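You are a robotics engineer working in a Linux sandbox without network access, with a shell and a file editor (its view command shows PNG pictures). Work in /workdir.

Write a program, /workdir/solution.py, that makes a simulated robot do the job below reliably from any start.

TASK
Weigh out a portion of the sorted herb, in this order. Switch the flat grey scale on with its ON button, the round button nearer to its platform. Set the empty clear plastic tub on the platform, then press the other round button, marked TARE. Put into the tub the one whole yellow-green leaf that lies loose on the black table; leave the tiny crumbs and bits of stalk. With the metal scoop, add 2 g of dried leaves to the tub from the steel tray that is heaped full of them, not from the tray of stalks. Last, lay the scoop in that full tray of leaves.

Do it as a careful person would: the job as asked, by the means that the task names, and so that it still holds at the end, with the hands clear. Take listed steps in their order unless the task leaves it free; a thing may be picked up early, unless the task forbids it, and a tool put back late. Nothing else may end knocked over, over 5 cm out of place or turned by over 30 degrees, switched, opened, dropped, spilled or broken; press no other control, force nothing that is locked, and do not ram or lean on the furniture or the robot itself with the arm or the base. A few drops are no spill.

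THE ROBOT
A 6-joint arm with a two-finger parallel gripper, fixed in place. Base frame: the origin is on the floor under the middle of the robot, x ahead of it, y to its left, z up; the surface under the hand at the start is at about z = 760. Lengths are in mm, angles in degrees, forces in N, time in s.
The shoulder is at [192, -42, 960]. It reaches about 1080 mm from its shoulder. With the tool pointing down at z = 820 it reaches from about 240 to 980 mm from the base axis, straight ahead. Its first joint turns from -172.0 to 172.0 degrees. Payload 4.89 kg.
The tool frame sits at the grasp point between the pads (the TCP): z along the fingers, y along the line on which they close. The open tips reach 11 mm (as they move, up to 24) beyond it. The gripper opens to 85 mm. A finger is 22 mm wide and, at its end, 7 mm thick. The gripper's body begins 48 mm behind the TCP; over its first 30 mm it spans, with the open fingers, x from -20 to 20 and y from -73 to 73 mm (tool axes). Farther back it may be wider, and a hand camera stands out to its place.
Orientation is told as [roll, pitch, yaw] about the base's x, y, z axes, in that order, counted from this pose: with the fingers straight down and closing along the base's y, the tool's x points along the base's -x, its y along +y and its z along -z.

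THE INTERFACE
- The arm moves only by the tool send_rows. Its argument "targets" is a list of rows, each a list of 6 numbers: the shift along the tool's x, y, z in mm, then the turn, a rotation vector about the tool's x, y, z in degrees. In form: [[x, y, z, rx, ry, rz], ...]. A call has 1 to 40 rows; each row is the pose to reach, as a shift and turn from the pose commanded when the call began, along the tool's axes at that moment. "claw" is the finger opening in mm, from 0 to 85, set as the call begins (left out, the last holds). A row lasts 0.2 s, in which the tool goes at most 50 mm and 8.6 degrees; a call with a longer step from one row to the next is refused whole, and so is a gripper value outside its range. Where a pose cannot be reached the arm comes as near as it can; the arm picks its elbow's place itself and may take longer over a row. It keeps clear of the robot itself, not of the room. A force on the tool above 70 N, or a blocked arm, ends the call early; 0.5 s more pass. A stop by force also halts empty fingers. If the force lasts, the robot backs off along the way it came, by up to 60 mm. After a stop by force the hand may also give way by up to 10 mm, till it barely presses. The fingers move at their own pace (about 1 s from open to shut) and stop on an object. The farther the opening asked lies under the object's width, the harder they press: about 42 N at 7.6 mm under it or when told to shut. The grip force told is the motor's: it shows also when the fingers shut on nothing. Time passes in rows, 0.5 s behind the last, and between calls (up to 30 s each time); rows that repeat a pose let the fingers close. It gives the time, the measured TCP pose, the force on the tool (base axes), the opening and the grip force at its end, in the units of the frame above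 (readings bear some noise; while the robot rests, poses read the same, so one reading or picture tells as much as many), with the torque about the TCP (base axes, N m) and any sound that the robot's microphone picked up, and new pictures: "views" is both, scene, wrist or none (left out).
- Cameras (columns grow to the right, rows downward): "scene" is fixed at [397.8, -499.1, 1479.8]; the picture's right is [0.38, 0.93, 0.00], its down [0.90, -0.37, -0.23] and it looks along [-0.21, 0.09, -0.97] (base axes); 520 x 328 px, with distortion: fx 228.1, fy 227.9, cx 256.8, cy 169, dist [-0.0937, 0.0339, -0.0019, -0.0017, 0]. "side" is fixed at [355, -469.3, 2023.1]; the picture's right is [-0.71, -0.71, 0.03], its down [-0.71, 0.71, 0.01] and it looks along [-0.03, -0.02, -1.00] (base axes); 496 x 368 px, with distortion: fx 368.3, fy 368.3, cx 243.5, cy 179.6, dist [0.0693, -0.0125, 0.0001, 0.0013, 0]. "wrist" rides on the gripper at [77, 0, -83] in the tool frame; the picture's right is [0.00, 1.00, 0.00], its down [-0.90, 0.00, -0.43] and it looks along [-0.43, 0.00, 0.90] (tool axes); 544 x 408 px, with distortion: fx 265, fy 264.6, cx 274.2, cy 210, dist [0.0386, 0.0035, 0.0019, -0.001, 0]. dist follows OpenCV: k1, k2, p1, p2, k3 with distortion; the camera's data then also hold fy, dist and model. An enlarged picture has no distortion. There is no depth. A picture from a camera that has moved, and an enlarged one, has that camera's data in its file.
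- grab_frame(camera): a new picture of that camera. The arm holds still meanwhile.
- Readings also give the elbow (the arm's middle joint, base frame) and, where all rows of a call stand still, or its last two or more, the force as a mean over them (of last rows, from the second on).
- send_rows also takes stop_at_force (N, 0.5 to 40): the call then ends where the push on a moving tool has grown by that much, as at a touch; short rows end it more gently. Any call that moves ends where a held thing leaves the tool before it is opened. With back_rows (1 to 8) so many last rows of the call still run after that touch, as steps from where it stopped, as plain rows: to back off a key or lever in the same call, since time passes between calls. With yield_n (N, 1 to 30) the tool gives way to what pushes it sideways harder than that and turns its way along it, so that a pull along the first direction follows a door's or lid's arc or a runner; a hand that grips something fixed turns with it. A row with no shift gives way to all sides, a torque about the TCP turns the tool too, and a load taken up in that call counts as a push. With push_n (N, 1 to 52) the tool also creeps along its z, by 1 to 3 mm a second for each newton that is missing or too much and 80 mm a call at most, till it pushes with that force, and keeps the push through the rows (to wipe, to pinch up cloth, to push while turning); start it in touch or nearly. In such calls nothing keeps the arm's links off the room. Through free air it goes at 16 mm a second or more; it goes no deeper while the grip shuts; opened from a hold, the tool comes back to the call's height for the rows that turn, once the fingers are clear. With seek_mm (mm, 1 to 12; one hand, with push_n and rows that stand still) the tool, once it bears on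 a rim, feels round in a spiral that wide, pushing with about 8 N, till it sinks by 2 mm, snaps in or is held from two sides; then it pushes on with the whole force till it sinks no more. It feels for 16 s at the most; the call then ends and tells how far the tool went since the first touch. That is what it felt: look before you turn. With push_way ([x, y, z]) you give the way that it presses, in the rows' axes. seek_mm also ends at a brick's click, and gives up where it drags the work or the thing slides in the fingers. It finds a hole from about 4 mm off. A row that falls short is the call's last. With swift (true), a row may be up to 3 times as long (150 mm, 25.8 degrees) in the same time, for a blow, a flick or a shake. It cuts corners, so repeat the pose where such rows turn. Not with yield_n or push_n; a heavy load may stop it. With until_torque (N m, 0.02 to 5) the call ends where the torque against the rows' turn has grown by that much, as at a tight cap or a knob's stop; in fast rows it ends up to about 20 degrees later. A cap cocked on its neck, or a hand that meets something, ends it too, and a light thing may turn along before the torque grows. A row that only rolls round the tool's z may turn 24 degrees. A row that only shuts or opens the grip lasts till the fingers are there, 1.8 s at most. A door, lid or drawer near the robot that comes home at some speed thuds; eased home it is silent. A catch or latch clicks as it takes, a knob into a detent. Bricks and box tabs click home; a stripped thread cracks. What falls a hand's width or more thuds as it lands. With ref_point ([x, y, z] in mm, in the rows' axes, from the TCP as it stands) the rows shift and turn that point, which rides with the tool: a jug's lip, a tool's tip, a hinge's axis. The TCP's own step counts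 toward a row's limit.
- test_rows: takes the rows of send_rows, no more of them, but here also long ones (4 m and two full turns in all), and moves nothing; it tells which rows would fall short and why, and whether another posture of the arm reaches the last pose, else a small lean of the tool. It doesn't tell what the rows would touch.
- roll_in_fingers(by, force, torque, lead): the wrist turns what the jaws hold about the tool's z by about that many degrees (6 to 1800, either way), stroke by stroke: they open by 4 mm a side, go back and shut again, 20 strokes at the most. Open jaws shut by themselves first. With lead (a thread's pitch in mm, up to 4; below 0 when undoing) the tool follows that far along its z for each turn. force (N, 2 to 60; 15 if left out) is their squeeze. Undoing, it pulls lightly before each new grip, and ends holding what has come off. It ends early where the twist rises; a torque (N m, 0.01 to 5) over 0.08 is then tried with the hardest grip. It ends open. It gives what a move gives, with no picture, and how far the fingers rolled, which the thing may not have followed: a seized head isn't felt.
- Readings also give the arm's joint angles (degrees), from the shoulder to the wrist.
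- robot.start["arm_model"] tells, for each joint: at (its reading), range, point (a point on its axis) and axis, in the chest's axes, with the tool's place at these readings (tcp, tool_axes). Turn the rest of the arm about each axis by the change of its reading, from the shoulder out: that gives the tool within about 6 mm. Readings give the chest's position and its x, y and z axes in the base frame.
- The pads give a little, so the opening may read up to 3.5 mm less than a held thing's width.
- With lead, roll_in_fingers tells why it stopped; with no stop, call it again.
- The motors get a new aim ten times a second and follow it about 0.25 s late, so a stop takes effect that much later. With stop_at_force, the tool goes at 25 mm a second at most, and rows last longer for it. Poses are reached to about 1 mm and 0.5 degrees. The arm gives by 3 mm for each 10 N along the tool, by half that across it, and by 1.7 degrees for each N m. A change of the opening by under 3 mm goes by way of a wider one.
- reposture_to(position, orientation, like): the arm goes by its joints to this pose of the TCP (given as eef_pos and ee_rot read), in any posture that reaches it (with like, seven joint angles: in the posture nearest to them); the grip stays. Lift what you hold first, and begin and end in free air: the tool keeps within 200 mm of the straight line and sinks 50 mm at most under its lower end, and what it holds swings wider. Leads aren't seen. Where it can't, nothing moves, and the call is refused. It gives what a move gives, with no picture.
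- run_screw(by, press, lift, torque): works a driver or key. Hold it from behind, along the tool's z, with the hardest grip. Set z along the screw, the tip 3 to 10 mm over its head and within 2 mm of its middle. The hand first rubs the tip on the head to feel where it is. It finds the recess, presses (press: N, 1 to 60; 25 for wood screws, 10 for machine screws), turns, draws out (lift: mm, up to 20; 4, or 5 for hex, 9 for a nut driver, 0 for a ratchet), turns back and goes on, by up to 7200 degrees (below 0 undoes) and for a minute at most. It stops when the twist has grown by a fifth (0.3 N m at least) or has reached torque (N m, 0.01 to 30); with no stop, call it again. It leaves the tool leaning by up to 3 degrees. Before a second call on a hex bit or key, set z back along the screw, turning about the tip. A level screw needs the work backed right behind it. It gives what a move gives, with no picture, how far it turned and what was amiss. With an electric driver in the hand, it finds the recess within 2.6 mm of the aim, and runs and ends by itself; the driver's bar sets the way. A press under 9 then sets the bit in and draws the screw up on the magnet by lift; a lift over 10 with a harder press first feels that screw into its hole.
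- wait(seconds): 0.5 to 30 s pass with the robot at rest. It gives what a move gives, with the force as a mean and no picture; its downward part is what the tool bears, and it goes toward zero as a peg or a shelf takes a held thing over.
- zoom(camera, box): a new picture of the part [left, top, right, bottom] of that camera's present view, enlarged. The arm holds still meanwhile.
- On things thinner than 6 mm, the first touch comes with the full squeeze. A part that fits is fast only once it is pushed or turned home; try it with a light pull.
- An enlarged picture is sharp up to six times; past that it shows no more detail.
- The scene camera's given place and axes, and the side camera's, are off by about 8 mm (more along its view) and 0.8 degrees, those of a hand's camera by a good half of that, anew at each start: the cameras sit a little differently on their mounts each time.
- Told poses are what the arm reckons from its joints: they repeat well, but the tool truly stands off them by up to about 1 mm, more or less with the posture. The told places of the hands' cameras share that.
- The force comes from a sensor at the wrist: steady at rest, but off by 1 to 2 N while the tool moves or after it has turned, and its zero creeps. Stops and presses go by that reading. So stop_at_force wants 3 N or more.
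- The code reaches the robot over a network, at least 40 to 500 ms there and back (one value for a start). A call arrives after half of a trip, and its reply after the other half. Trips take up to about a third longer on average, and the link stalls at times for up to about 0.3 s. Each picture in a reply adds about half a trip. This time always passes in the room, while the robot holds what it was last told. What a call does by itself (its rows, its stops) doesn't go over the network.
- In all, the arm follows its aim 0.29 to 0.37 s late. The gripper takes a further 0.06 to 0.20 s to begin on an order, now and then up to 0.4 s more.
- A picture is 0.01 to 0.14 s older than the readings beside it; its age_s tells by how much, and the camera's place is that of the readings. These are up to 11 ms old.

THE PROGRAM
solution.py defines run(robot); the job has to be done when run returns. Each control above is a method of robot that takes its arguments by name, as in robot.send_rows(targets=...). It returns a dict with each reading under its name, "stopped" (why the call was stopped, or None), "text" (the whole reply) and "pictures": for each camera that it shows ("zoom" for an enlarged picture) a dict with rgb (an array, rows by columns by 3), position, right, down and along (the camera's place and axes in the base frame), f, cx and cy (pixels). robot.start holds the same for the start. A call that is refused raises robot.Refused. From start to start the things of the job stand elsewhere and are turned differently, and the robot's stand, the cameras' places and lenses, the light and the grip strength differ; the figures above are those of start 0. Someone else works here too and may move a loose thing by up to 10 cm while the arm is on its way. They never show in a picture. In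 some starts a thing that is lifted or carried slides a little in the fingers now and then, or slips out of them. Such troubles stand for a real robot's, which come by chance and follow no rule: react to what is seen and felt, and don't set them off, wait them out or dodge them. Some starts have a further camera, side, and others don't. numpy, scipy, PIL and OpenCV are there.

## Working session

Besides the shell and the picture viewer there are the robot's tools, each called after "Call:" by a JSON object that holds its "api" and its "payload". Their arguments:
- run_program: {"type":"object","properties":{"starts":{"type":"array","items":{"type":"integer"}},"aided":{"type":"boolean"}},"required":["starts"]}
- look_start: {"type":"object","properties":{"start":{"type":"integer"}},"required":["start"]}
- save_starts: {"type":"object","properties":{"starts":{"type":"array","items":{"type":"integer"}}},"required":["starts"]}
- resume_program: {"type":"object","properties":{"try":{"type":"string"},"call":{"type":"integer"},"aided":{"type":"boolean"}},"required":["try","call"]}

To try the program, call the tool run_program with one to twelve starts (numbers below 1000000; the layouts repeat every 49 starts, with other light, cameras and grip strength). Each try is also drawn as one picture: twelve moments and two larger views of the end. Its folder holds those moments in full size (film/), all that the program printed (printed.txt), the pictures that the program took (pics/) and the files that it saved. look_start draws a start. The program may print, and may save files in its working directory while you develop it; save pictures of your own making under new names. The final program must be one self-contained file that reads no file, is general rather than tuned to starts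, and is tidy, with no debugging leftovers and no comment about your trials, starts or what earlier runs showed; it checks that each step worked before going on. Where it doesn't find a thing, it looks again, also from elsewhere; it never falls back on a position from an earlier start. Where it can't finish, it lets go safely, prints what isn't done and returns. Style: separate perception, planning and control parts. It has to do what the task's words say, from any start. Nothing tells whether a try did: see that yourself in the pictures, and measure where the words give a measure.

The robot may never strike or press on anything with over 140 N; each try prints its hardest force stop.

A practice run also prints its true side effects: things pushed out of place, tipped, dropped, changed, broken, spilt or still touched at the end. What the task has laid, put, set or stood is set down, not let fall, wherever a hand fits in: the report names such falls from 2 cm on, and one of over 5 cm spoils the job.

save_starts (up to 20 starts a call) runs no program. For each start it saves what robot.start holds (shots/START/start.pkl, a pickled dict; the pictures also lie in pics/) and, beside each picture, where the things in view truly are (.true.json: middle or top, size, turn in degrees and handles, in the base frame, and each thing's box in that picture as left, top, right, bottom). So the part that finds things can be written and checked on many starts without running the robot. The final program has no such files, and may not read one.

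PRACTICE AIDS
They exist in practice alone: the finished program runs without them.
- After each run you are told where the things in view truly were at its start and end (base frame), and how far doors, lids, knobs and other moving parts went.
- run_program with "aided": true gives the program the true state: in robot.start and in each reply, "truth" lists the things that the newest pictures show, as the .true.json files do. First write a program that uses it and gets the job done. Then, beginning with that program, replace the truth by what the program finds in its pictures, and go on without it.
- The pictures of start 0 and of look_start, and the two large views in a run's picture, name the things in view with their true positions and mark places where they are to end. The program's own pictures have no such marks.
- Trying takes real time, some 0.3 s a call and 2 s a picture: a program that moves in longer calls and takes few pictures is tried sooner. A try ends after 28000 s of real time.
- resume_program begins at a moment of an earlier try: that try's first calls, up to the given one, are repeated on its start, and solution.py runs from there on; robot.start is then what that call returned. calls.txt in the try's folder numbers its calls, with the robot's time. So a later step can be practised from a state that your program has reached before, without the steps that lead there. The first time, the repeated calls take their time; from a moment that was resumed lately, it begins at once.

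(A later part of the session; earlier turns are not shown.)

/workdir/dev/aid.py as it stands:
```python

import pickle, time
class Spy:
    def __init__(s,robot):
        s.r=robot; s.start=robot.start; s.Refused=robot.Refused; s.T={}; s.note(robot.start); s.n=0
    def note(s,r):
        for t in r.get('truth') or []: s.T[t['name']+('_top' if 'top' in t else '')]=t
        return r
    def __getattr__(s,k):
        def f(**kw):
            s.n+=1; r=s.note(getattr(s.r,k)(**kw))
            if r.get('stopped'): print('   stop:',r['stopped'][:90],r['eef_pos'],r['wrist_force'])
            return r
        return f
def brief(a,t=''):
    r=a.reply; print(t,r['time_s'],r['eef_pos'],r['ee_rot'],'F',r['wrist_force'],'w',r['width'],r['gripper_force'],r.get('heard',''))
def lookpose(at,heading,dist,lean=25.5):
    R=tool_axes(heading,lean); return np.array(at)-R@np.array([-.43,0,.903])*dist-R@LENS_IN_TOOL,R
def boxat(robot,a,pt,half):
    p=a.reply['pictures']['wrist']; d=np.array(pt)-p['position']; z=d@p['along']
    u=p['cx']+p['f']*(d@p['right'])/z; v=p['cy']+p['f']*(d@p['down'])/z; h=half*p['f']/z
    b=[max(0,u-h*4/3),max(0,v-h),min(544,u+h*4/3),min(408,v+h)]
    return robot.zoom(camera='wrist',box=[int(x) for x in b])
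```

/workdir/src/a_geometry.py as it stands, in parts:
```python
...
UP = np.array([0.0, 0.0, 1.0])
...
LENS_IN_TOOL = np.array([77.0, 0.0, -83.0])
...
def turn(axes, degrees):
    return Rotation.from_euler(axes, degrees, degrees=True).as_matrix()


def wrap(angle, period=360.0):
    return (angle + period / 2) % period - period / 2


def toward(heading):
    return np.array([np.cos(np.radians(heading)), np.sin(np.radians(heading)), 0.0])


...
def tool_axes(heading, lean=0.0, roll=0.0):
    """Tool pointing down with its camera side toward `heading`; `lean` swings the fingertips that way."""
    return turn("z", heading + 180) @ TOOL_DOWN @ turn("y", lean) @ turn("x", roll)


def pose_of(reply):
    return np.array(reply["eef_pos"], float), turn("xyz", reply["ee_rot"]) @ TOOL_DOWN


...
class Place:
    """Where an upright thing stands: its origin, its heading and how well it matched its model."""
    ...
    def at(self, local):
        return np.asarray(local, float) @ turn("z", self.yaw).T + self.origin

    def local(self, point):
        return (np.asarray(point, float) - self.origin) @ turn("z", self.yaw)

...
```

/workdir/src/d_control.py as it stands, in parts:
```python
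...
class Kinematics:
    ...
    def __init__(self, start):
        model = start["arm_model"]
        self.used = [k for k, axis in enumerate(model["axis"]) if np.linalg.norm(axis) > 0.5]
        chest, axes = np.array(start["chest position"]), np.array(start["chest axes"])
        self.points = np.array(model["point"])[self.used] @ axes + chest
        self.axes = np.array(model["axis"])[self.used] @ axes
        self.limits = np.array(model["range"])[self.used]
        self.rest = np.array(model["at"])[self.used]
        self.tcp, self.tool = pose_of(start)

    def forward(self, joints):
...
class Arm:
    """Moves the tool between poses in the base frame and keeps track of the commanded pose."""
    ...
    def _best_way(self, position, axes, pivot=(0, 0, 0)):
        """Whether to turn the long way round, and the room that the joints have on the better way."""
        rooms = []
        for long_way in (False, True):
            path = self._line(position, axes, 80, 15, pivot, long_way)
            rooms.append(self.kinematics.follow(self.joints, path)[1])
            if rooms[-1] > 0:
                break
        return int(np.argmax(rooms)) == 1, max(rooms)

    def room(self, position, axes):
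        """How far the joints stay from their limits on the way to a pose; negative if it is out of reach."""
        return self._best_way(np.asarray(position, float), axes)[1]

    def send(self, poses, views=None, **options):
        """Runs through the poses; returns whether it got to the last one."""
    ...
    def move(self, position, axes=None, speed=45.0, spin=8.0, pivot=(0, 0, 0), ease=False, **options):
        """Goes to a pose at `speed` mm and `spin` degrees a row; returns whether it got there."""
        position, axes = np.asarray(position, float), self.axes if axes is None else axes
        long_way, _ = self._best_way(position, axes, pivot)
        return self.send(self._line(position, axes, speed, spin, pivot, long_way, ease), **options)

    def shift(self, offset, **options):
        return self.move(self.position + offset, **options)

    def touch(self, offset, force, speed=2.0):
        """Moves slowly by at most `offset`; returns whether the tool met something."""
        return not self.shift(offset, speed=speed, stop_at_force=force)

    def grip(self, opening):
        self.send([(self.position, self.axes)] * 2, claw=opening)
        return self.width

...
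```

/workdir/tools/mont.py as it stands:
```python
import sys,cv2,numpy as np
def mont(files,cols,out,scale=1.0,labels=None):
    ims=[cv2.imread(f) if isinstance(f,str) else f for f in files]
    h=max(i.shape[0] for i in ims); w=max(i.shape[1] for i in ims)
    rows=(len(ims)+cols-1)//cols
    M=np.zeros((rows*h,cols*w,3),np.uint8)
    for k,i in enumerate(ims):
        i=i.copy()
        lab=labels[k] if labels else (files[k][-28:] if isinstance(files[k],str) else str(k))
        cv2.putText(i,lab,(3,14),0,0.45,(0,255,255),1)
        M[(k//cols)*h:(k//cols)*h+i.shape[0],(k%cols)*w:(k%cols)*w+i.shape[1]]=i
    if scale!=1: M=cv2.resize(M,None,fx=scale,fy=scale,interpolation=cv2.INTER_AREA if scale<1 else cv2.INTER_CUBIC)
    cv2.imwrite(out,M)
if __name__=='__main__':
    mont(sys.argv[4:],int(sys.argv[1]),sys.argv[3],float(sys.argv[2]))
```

View /workdir/view/a.png

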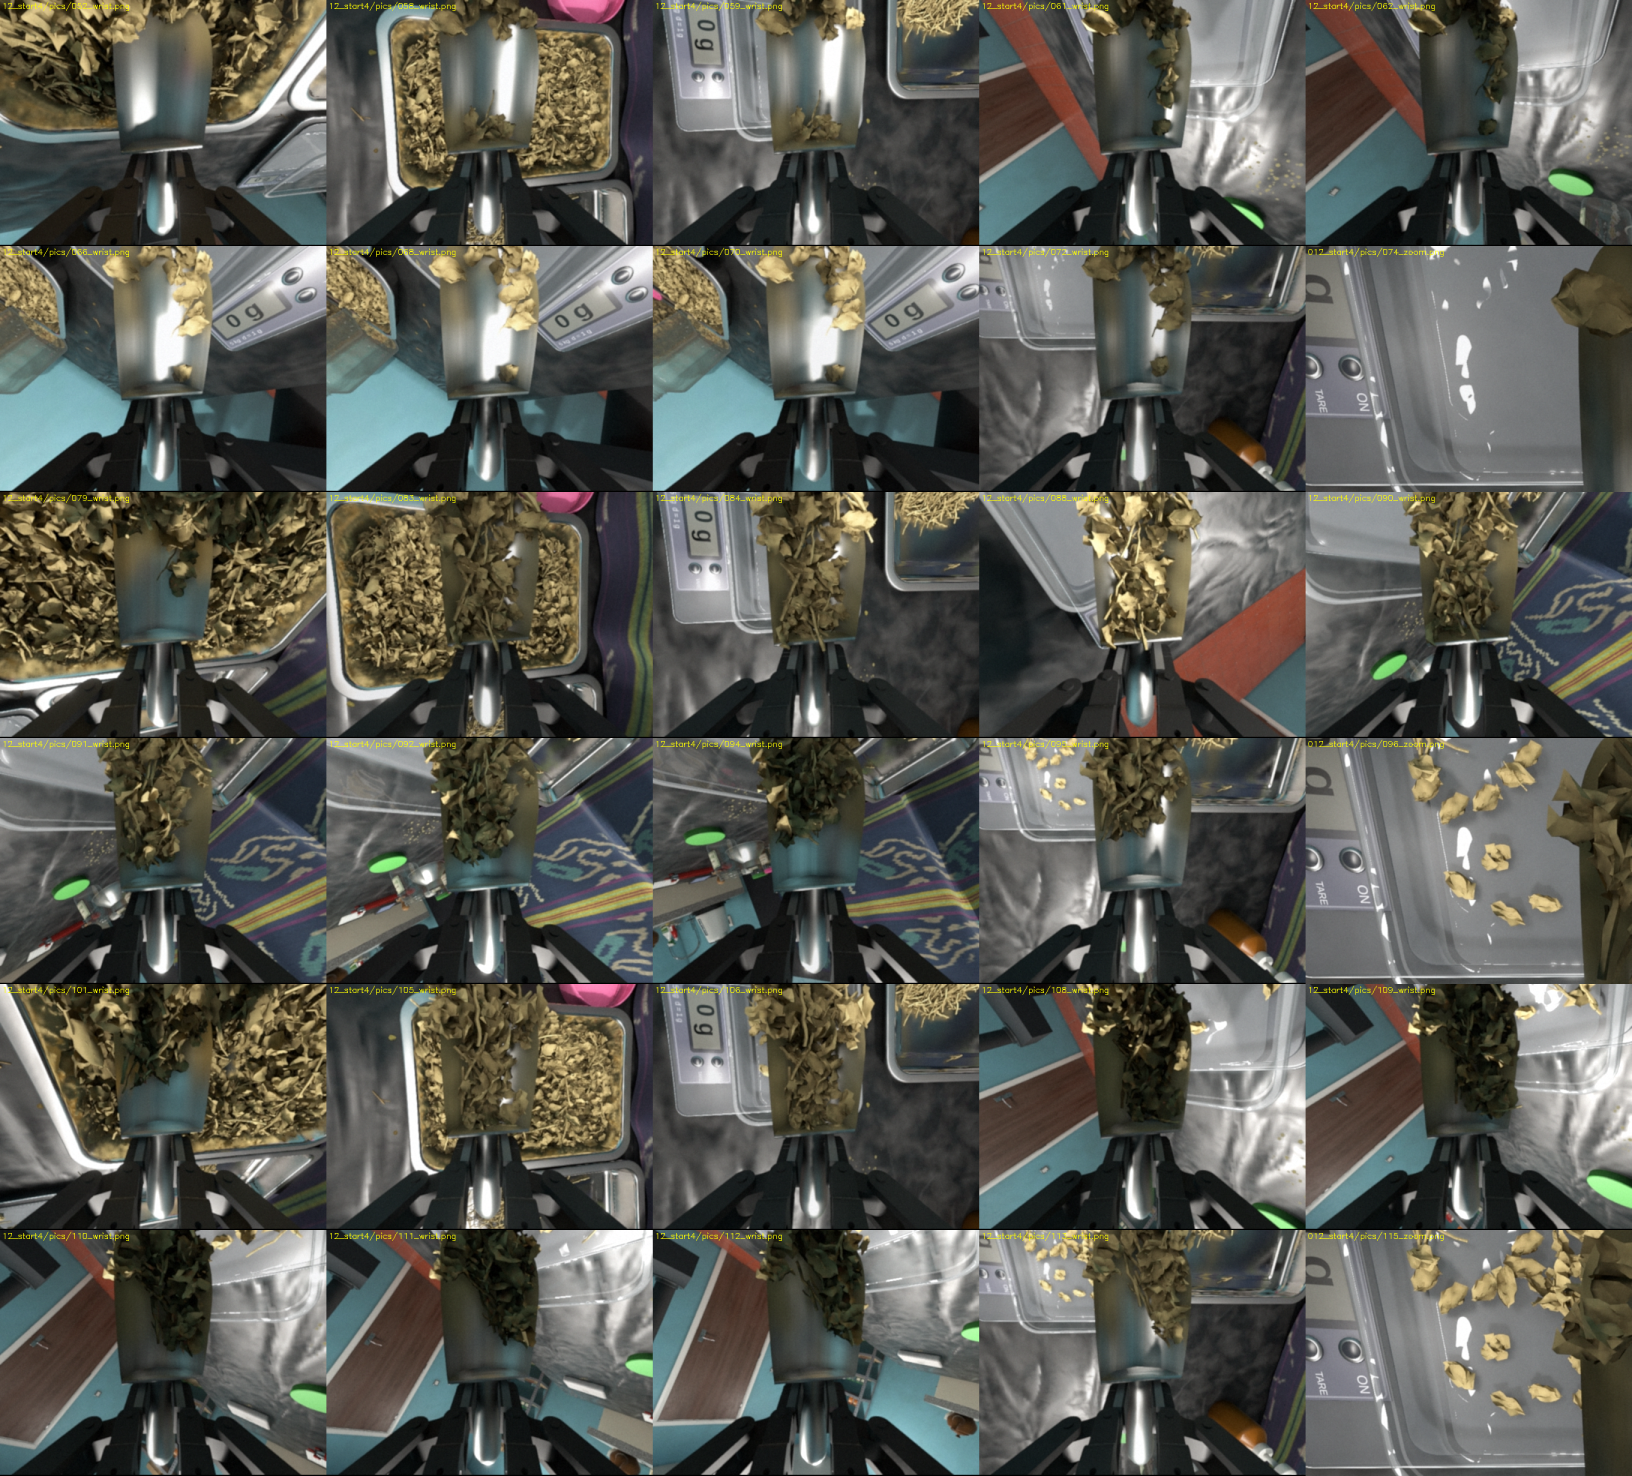

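```bash
cd /workdir; python3 - <<'E'
s=open('src/d_control.py').read()
s=s.replace('''        self.tcp, self.tool = pose_of(start)
''','''        self.tcp = np.array(model["tcp"]) @ axes + chest
        self.tool = Rotation.from_matrix((np.array(model["tool_axes"]) @ axes).T).as_matrix()
''')
s=s.replace('''        for long_way in (False, True):
            path''','''        for long_way in (False, True):
            if long_way and np.trace(axes.T @ self.axes) > 2.9:
                break
            path''')
s=s.replace('''        return int(np.argmax(rooms)) == 1, max(rooms)
''','''        long_way = rooms[-1] > 0 and len(rooms) == 2
        return long_way, rooms[long_way]
''')
open('src/d_control.py','w').write(s)
E
cat >> dev/aid.py <<'E'
LOG=open('log.txt','w')
def log(*a):
    LOG.write(' '.join(str(x) for x in a)+'\n'); LOG.flush()
E
cat > dev/e11.py <<'E'
def run(robot):
    robot=Spy(robot); a=Arm(robot); T=robot.T; L=12
    robot.grab_frame(camera='side'); robot.grab_frame(camera='scene')
    top=np.array(T['scale platform_top']['top']); ty=T['scale platform_top']['yaw']+90
    S=Place(*top[:2],760,ty); Y=Place(*S.at([260,294,0])[:2],760,ty)
    G=turn('x',-12)@tool_axes(0,L); tip=G.T@np.array([116.5,0,-21])
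    def go(t,pitch,roll=0,hd=90,**kw):
        R=turn('z',ty+hd)@turn('y',pitch)@turn('x',roll)@G
        log('room',round(a.room(t-R@tip,R)))
        a.move(t-R@tip,R,pivot=tip,**kw); s=T['tea scoop']
        log(S.local(t).round(),pitch,roll,a.reply['wrist_force'],a.width,s['centre'],s['tilt'],a.reply['joint angles'])
    def shake(d,n=3,**kw):
        p,R=a.position,a.axes
        a.send([(p+np.array(d)*s,R) for s in [1,-1]*n+[0]],**kw)
    for k,(x,stroke) in enumerate(((-70,30),(-10,30),(-70,45),(-10,45),(-40,20),(-80,55))):
        y0=-45 if k<2 else 0
        go(Y.at([x,y0-15,110]),35,speed=30,spin=6)
        go(Y.at([x,y0-15,40]),35,speed=20)
        go(Y.at([x,y0,12]),35,speed=5,stop_at_force=8)
        go(Y.at([x,y0+stroke,12]),30,speed=8)
        go(Y.at([x,y0+stroke+10,50]),0,speed=6,spin=3)
        go(Y.at([x,50,150]),-40,speed=15,spin=4,views='wrist')
        shake(toward(ty+90)*15,views='wrist')
        go(Y.at([x,50,140]),-10,speed=15,spin=4)
        sp=np.array([0,(-30,0,30)[k%3],0])
        go(S.at(sp+[0,0,130]),-10,hd=160,speed=30,spin=6,ease=True,views='wrist')
        go(S.at(sp+[0,0,80]),40,hd=160,speed=20,spin=5)
        for pt in (80,100):
            go(S.at(sp+[0,0,70]),pt,hd=160,speed=15,spin=4,views='wrist')
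        shake(UP*10,views='wrist')
        go(S.at(sp+[0,0,130]),0,hd=160,speed=25,spin=7)
        go(S.at([0,20,150]),0,hd=90,speed=25,spin=7,views='wrist')
        go(S.at([60,20,170]),0,roll=-20,hd=90,speed=25,spin=7,views='wrist')
E
cat src/a_geometry.py src/d_control.py dev/aid.py dev/e11.py > solution.py
```

```text
(no output)
```

Call:
{"api": "resume_program", "payload": {"try": "runs/011_start4", "call": 31, "aided": true}}

```text
start 4: the program ran to its end; ended at 376 s after 98 calls; force stops 0; side effects: scoop is still touched; something was spilt; picture: runs/013_start4/film.png
truly, at the start (base frame, mm): scale power button middle [584.0, -265.0, 777.0], slid to -0.0 (shut 0.0, open 2.0); weighing tub middle [503.0, -633.0, 782.0], turned -84.0 degrees; scale platform top [681.0, -250.0, 781.0], turned -90.0 degrees; scale tare button middle [562.0, -265.0, 777.0], slid to -0.0 (shut 0.0, open 2.0); stemmed leaf middle [598.0, -19.0, 763.0], turned 137.0 degrees; tea scoop middle [587.0, 220.0, 777.0], turned 122.0 degrees; herb tray middle [941.0, 44.0, 782.0], turned -90.0 degrees; herb tray top [941.0, 44.0, 763.0], turned -90.0 degrees
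truly, at the end (base frame, mm): weighing tub middle [684.0, -250.0, 803.0], turned 0.0 degrees; scale platform top [681.0, -250.0, 781.0], turned -90.0 degrees; stemmed leaf middle [598.0, -19.0, 763.0], turned 137.0 degrees; tea scoop middle [743.0, -314.0, 942.0], turned -90.0 degrees; herb tray middle [941.0, 44.0, 782.0], turned -90.0 degrees; kitchen scale middle [650.0, -250.0, 770.0], turned -90.0 degrees; small screw lid middle [760.0, -590.0, 767.0], turned -90.0 degrees; stalk tray middle [966.0, -185.0, 782.0], turned -90.0 degrees; syrup pump middle [1003.0, -580.0, 924.0], slid to -0.0 (shut 0.0, open 13.0); open packing jar middle [825.0, -665.0, 812.0], turned -75.0 degrees; syrup bottle middle [1020.0, -580.0, 826.0], turned -90.0 degrees
truly, parts that move: scale power button slides from 0 (shut) to 2 (open) mm: -0 at the start, -0 to -0 on the way, -0 at the end; scale tare button slides from 0 (shut) to 2 (open) mm: -0 at the start, -0 to -0 on the way, -0 at the end; syrup pump slides from 0 (shut) to 13 (open) mm: -0 at the start, -0 to -0 on the way, -0 at the end
```

```bash
cd /workdir; ls runs/013_start4; sed -n 1,34p runs/013_start4/log.txt | paste - - | cut -c1-190; python3 tools/mont.py 8 0.4 view/a.png $(ls runs/013_start4/pics/*wrist.png | tail -48)
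```

```text
calls.txt
film
film.png
log.txt
pics
printed.txt
solution.py
room 60	[190. 234. 110.] 35 0 [-5.0, 0.4, -9.0] 18.4 [876.0, -77.0, 927.0] 35 [-10.8, 42.1, 0.0, 67.5, 126.2, 109.3, 71.5]
room 60	[190. 234.  40.] 35 0 [-4.6, -0.5, -8.0] 18.4 [876.0, -77.0, 857.0] 35 [-10.8, 46.1, 0.0, 71.2, 134.0, 109.3, 71.5]
room 60	[190. 249.  12.] 35 0 [0.8, 0.6, 2.1] 18.4 [876.0, -60.0, 831.0] 33 [-9.6, 47.9, 0.0, 72.3, 136.4, 109.4, 72.8]
room 64	[190. 279.  12.] 30 0 [0.3, -1.1, -1.6] 18.4 [876.0, -36.0, 825.0] 29 [-9.3, 47.8, 0.0, 72.3, 134.9, 105.1, 74.5]
room 63	[190. 289.  50.] 0 0 [0.7, -0.9, -0.4] 18.4 [876.0, -43.0, 824.0] 10 [-19.6, 48.6, 0.0, 70.5, 126.4, 74.4, 69.8]
room 59	[190. 344. 150.] -40 0 [-0.5, -1.5, -4.8] 18.4 [877.0, 23.0, 868.0] 44 [-24.3, 53.0, 0.0, 67.5, 108.1, 37.5, 63.0]
room 62	[190. 344. 140.] -10 0 [-0.5, -0.7, -4.0] 18.4 [875.0, 11.0, 899.0] 16 [-18.6, 44.4, 0.0, 68.4, 117.5, 65.2, 72.3]
room 7	[  0. -30. 130.] -10 0 [0.9, -0.1, -0.6] 18.4 [762.0, -304.0, 887.0] 15 [-35.1, 72.3, 0.0, 8.7, 56.8, 84.1, -16.7]
room 45	[  0. -30.  80.] 40 0 [1.9, -0.1, 1.2] 18.4 [735.0, -294.0, 903.0] 39 [-40.7, 31.4, 0.0, 92.7, 146.2, 69.1, -22.2]
room 43	[  0. -30.  70.] 80 0 [3.1, 0.0, 2.5] 18.4 [686.0, -277.0, 913.0] 78 [-48.8, 35.3, 0.0, 120.8, 218.3, 52.1, -15.5]
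room 16	[  0. -30.  70.] 100 0 [2.9, 0.1, 2.7] 18.4 [658.0, -266.0, 909.0] 98 [-52.9, 49.6, 0.0, 121.1, 257.8, 45.1, -3.9]
room 36	[  0. -30. 130.] 0 0 [0.8, -0.4, -0.3] 18.4 [761.0, -303.0, 902.0] 10 [-35.8, 56.4, 0.0, 37.6, 79.0, 81.8, -18.3]
room 47	[  0.  20. 150.] 0 0 [0.0, -0.3, -3.5] 18.4 [686.0, -313.0, 921.0] 9 [-45.9, 32.2, 0.0, 81.5, 112.8, 72.9, 42.5]
room 76	[ 60.  20. 170.] 0 -20 [-0.5, -0.6, -3.4] 18.4 [741.0, -313.0, 942.0] 29 [-47.4, 32.1, 0.0, 87.6, 133.1, 58.2, 42.9]
room 49	[250. 234. 110.] 35 0 [0.0, -0.5, -1.4] 18.4 [936.0, -76.0, 928.0] 34 [-10.0, 51.1, 0.0, 51.0, 118.7, 109.5, 72.3]
room 53	[250. 234.  40.] 35 0 [0.3, -0.5, -1.5] 18.4 [936.0, -77.0, 858.0] 34 [-10.0, 54.4, 0.0, 55.4, 126.5, 109.5, 72.2]
room 54	[250. 249.  12.] 35 0 [0.0, -0.2, 0.7] 18.4 [936.0, -61.0, 831.0] 33 [-8.9, 55.9, 0.0, 56.6, 128.8, 109.7, 73.3]
```

View /workdir/view/a.png

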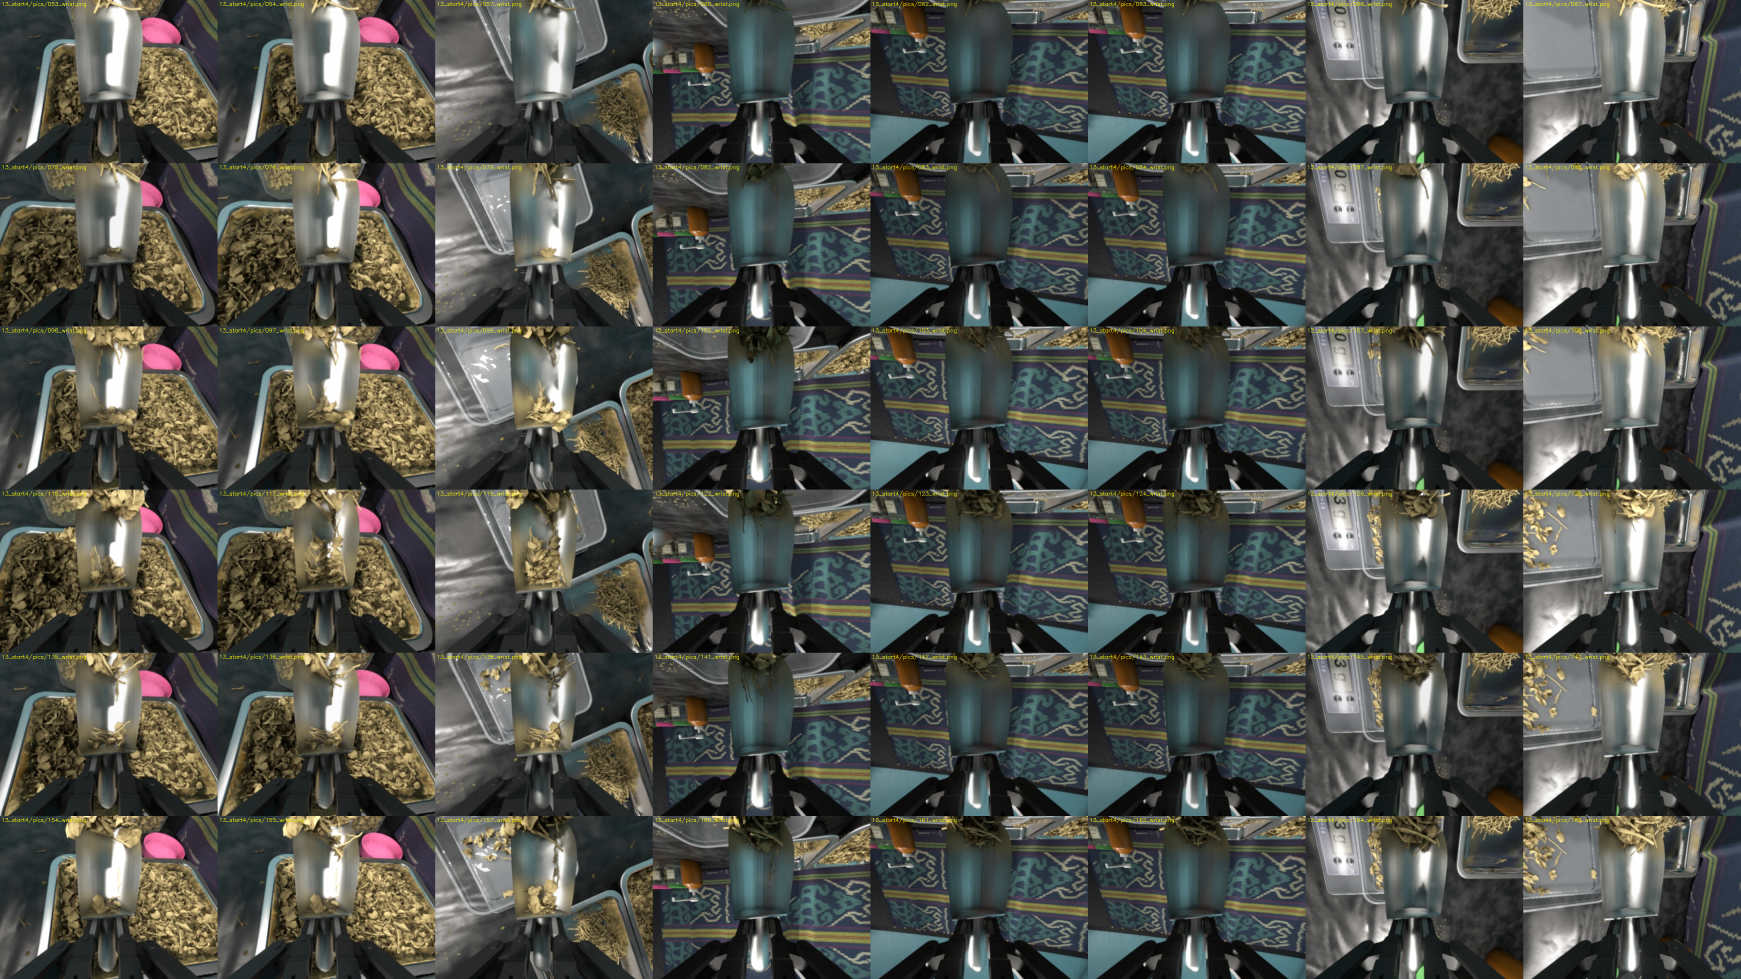

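```bash
cd /workdir; ls -l --time-style=full-iso runs/013_start4/ | cut -c30-; ls -l --time-style=full-iso runs/013_start4/pics/{053,107,165}_wrist.png | cut -c30-; python3 tools/mont.py 3 1 view/a.png runs/013_start4/pics/{107,126,145,164,128,165}_wrist.png
```

```text
688 1970-01-01 00:00:00.000000000 +0000 calls.txt
096 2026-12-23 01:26:33.885705017 +0000 film
659 1970-01-01 00:00:00.000000000 +0000 film.png
237 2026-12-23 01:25:21.529701965 +0000 log.txt
096 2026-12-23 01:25:21.524840259 +0000 pics
  0 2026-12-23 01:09:14.485316699 +0000 printed.txt
167 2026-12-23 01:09:14.169488053 +0000 solution.py
19 1970-01-01 00:00:00.000000000 +0000 runs/013_start4/pics/053_wrist.png
60 1970-01-01 00:00:00.000000000 +0000 runs/013_start4/pics/107_wrist.png
74 1970-01-01 00:00:00.000000000 +0000 runs/013_start4/pics/165_wrist.png
```

View /workdir/view/a.png

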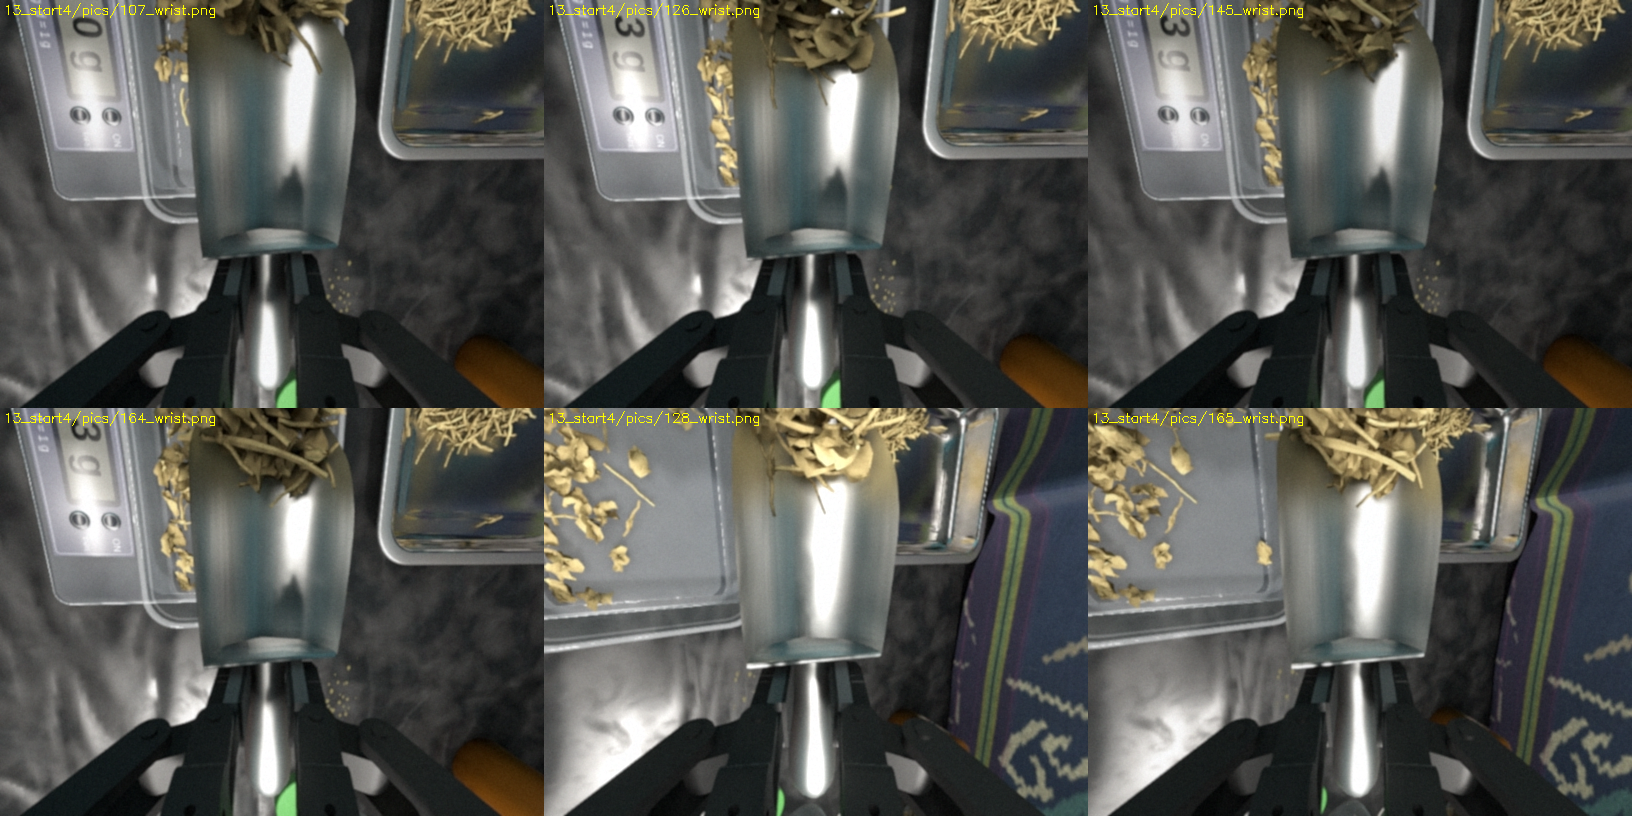

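```bash
cd /workdir; for r in runs/*; do echo $r $(stat -c %y $r/solution.py | cut -c12-19) $(stat -c %y $r/pics | cut -c12-19) $(stat -c %y $r/film | cut -c12-19) $(tail -1 $r/calls.txt); done; python3 - <<'E'
import cv2,sys
sys.path.insert(0,'tools'); from mont import mont
f=['runs/013_start4/pics/%s_wrist.png'%k for k in ('057','060','063','066','079','082','084','087','099','102','104','107','119','122','124','126')]
import os
ims=[cv2.imread(x)[0:270,130:410] for x in f if os.path.exists(x)]
ims=[cv2.convertScaleAbs(i,alpha=min(3,110/i[:,80:200].mean())) for i in ims]
mont(ims,4,'view/a.png',1.2,[x[-13:-10] for x in f if os.path.exists(x)])
E
```

```text
runs/003_start5 00:22:14 00:22:35 00:22:42 13 23.4 s zoom
runs/004_start5 00:23:49 00:25:09 00:25:25 37 79.0 s zoom
runs/005_start5 00:26:26 00:28:01 00:28:26 54 109.6 s send_rows
runs/006_start5 00:29:19 00:32:06 00:32:59 71 142.1 s send_rows
runs/007_start5 00:34:18 00:36:35 00:36:57 121 214.0 s send_rows
runs/008_start5 00:38:15 00:38:42 00:39:06 57 115.9 s send_rows
runs/009_start5 00:39:36 00:40:18 00:40:44 66 127.8 s send_rows
runs/010_start5 00:41:14 00:43:46 00:44:36 86 174.9 s zoom
runs/011_start2 00:47:28 00:48:25 00:48:41 31 68.5 s send_rows
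runs/011_start4 00:47:26 00:48:23 00:48:40 31 72.4 s send_rows
runs/011_start7 00:47:28 00:48:25 00:48:40 31 69.4 s send_rows
runs/012_start4 00:49:31 00:57:56 00:58:47 86 245.1 s zoom
runs/013_start4 01:09:14 01:25:21 01:26:33 129 375.4 s send_rows
```

View /workdir/view/a.png

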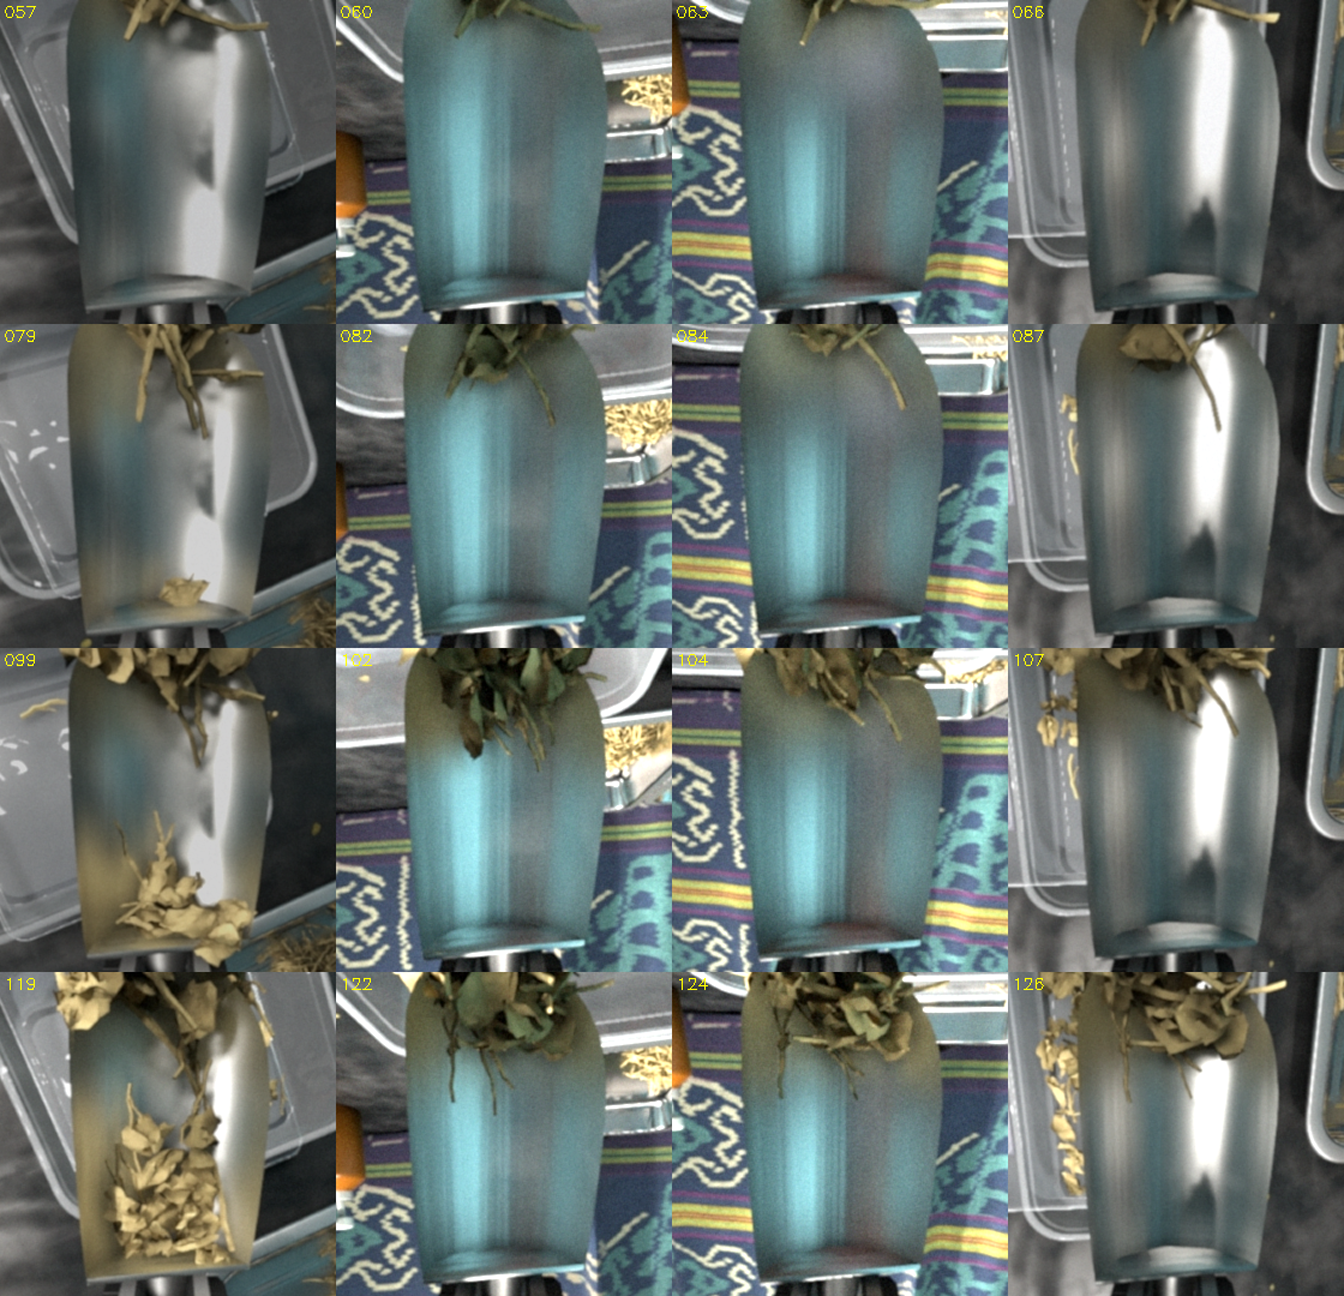

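```bash
cd /workdir; cat >> dev/aid.py <<'E'
def fixedzoom(robot,cam,pt,half):
    p=robot.start['pictures'][cam]; d=np.array(pt)-p['position']; z=d@p['along']
    x,y=d@p['right']/z,d@p['down']/z; r2=x*x+y*y; k=1+p['dist'][0]*r2+p['dist'][1]*r2*r2
    u=p['cx']+p['f']*x*k; v=p['cy']+p['f']*y*k; h=half*p['f']/z; H,W=p['rgb'].shape[:2]
    return robot.zoom(camera=cam,box=[int(t) for t in (max(0,u-h*1.3),max(0,v-h),min(W,u+h*1.3),min(H,v+h))])
def keep(name,r,cam):
    cv2.imwrite(name+'.png',r['pictures'][cam]['rgb'][...,::-1])
def prelim(robot,a,T,L=12):
    top=np.array(T['scale platform_top']['top']); ty=T['scale platform_top']['yaw']+90
    S=Place(*top[:2],760,ty)
    a.move([*a.position[:2],1050])
    def press(b):
        a.move(b+[0,0,110],tool_axes(ty+90),claw=0); a.move(b+[0,0,30]); a.touch([0,0,-15],6); a.shift([0,0,110])
    press(S.at([-98,-15,19]))
    tub=np.array(T['weighing tub']['centre']); yaw=T['weighing tub']['yaw']
    n=yaw if abs(wrap(yaw-ty-180))<90 else yaw+180
    g=tub+toward(n)*70; g[2]=805
    R=tool_axes(n-90,0,-13)
    a.move(g+[0,0,120],R,claw=36); a.move(g-R[:,2]*40); a.move(g,speed=10); a.grip(0)
    a.shift([0,0,80],speed=15)
    Rz=turn('z',wrap(ty+180-n)); g2=top+toward(ty+180)*71; g2[2]=805+21
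    a.move(g2+[0,0,59],Rz@R,speed=30); a.move(g2+[0,0,10],speed=15); a.touch([0,0,-16],3)
    a.grip(30); a.shift(-a.axes[:,2]*60,speed=15); a.shift([0,0,50])
    press(S.at([-119,-15,19]))
    sc=T['tea scoop']; c=np.array(sc['centre']); c[2]=760; dr=wrap(sc['yaw']+180)
    R=tool_axes(dr,L); h=c-toward(dr)*44+[0,0,27.5]
    a.move(h+[0,0,130],R,claw=36); a.move(h+[0,0,30]); a.move(h,speed=10,stop_at_force=5); a.grip(24)
    a.shift(toward(dr)*10,speed=2); a.grip(0); a.shift([0,0,130],speed=15)
    a.move(S.at([150,250,170]),tool_axes(ty+90,L),speed=35,spin=7,views='wrist')
    return S,ty
E
cat > dev/e12.py <<'E'
def run(robot):
    robot=Spy(robot); a=Arm(robot); T=robot.T; L=12
    mode={328:0,579:1,522:2,462:3,271:4,494:5,516:6,555:7}[int(robot.start['eef_pos'][0])]
    robot.grab_frame(camera='side')
    S,ty=prelim(robot,a,T); Y=Place(*S.at([260,294,0])[:2],760,ty)
    G=turn('x',-12)@tool_axes(0,L); tip=G.T@np.array([116.5,0,-21])
    def go(t,pitch,roll=0,hd=90,**kw):
        R=turn('z',ty+hd)@turn('y',pitch)@turn('x',roll)@G
        room=round(a.room(t-R@tip,R))
        a.move(t-R@tip,R,pivot=tip,**kw)
        log(S.local(t).round(),pitch,roll,room,a.width,a.reply['joint angles'],a.reply['time_s'])
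    def shake(d,n=3,**kw):
        p,R=a.position,a.axes
        a.send([(p+np.array(d)*s,R) for s in [1,-1]*n+[0]],swift=True,**kw)
    n=[0]
    def snap(tag):
        n[0]+=1; keep(f'w{n[0]:02d}_{tag}',a.reply,'wrist'); keep(f'z{n[0]:02d}_{tag}',fixedzoom(robot,'scene',S.at([-30,0,50]),120),'zoom')
    x=-50; stroke=(70,70,70,70,70,70,45,45)[mode]
    go(Y.at([x,-60,110]),35,speed=30,spin=6)
    go(Y.at([x,-60,40]),35,speed=20)
    go(Y.at([x,-45,11]),35,speed=5,stop_at_force=8)
    go(Y.at([x,-45+stroke,11]),30,speed=8)
    go(Y.at([x,-35+stroke,50]),0,speed=6,spin=3)
    go(Y.at([x,50,150]),-40,speed=20,spin=6)
    shake(toward(ty+90)*20)
    go(Y.at([x,50,140]),-10,speed=20,spin=6)
    hd=125
    go(S.at([0,0,130]),-10,hd=hd,speed=35,spin=6,ease=True,views='wrist'); snap('in')
    sp=S.at([0,0,72])
    go(S.at([0,0,85]),30,hd=hd,speed=25,spin=7)
    plan={0:[(p,0,0) for p in (45,55,65,75,85,95)]+[(95,0,s) for s in (10,20,30,40)],
          1:[(40,0,s) for s in (10,20,30)]+[(p,0,20) for p in (50,60,70,80,90)]+[(90,0,30)],
          2:[(30,r,0) for r in (40,60,75,90)]+[(p,90,0) for p in (45,60)]+[(60,90,s) for s in (10,20,30)],
          3:[(50,r,0) for r in (-30,-60,-90,-110)]+[(50,-110,s) for s in (10,20,30)],
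          4:[(p,0,10) for p in (45,55,65,75,85,95)]+[(95,0,s) for s in (20,30)],
          5:[(p,45,15) for p in (35,45,55,65,75,85)]+[(85,45,30)],
          6:[(p,0,0) for p in (60,80,95)]+[(95,0,s) for s in (10,15,20,25,30,40)],
          7:[(p,0,25) for p in (40,50,60,70,80,90)]}[mode]
    for pt,rl,s in plan:
        h2=hd if rl==0 else 90 if rl>0 else 170
        go(sp+[0,0,15 if rl else 0],pt,rl,hd=h2,speed=20,spin=5,**({} if s else dict(views='wrist')))
        if s:
            d=a.axes[:,2].copy(); d[2]=0; d/=np.linalg.norm(d)
            shake(d*s/2,views='wrist')
        snap(f'{pt}_{rl}_{s}')
    go(S.at([0,0,130]),10,hd=hd,speed=25,spin=7)
    go(Y.at([x,50,140]),0,speed=35,spin=6,views='wrist'); snap('out')
    keep('final_side',fixedzoom(robot,'side',S.at([-30,0,30]),130),'zoom')
    go(Y.at([x,30,70]),80,speed=25,spin=7); shake(toward(ty+90)*15)
    go(Y.at([x,60,45]),5,speed=25,spin=7); a.grip(35); a.shift([0,0,150])
    R=tool_axes(ty+180,25.5); a.move(S.at([-30,0,260])-R@LENS_IN_TOOL,R,claw=85,views='wrist'); keep('final_wrist',a.reply,'wrist')
    keep('final_zoom',boxat(robot,a,S.at([-30,0,25]),105),'zoom')
E
cat src/a_geometry.py src/d_control.py dev/aid.py dev/e12.py > solution.py
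```

```text
(no output)
```

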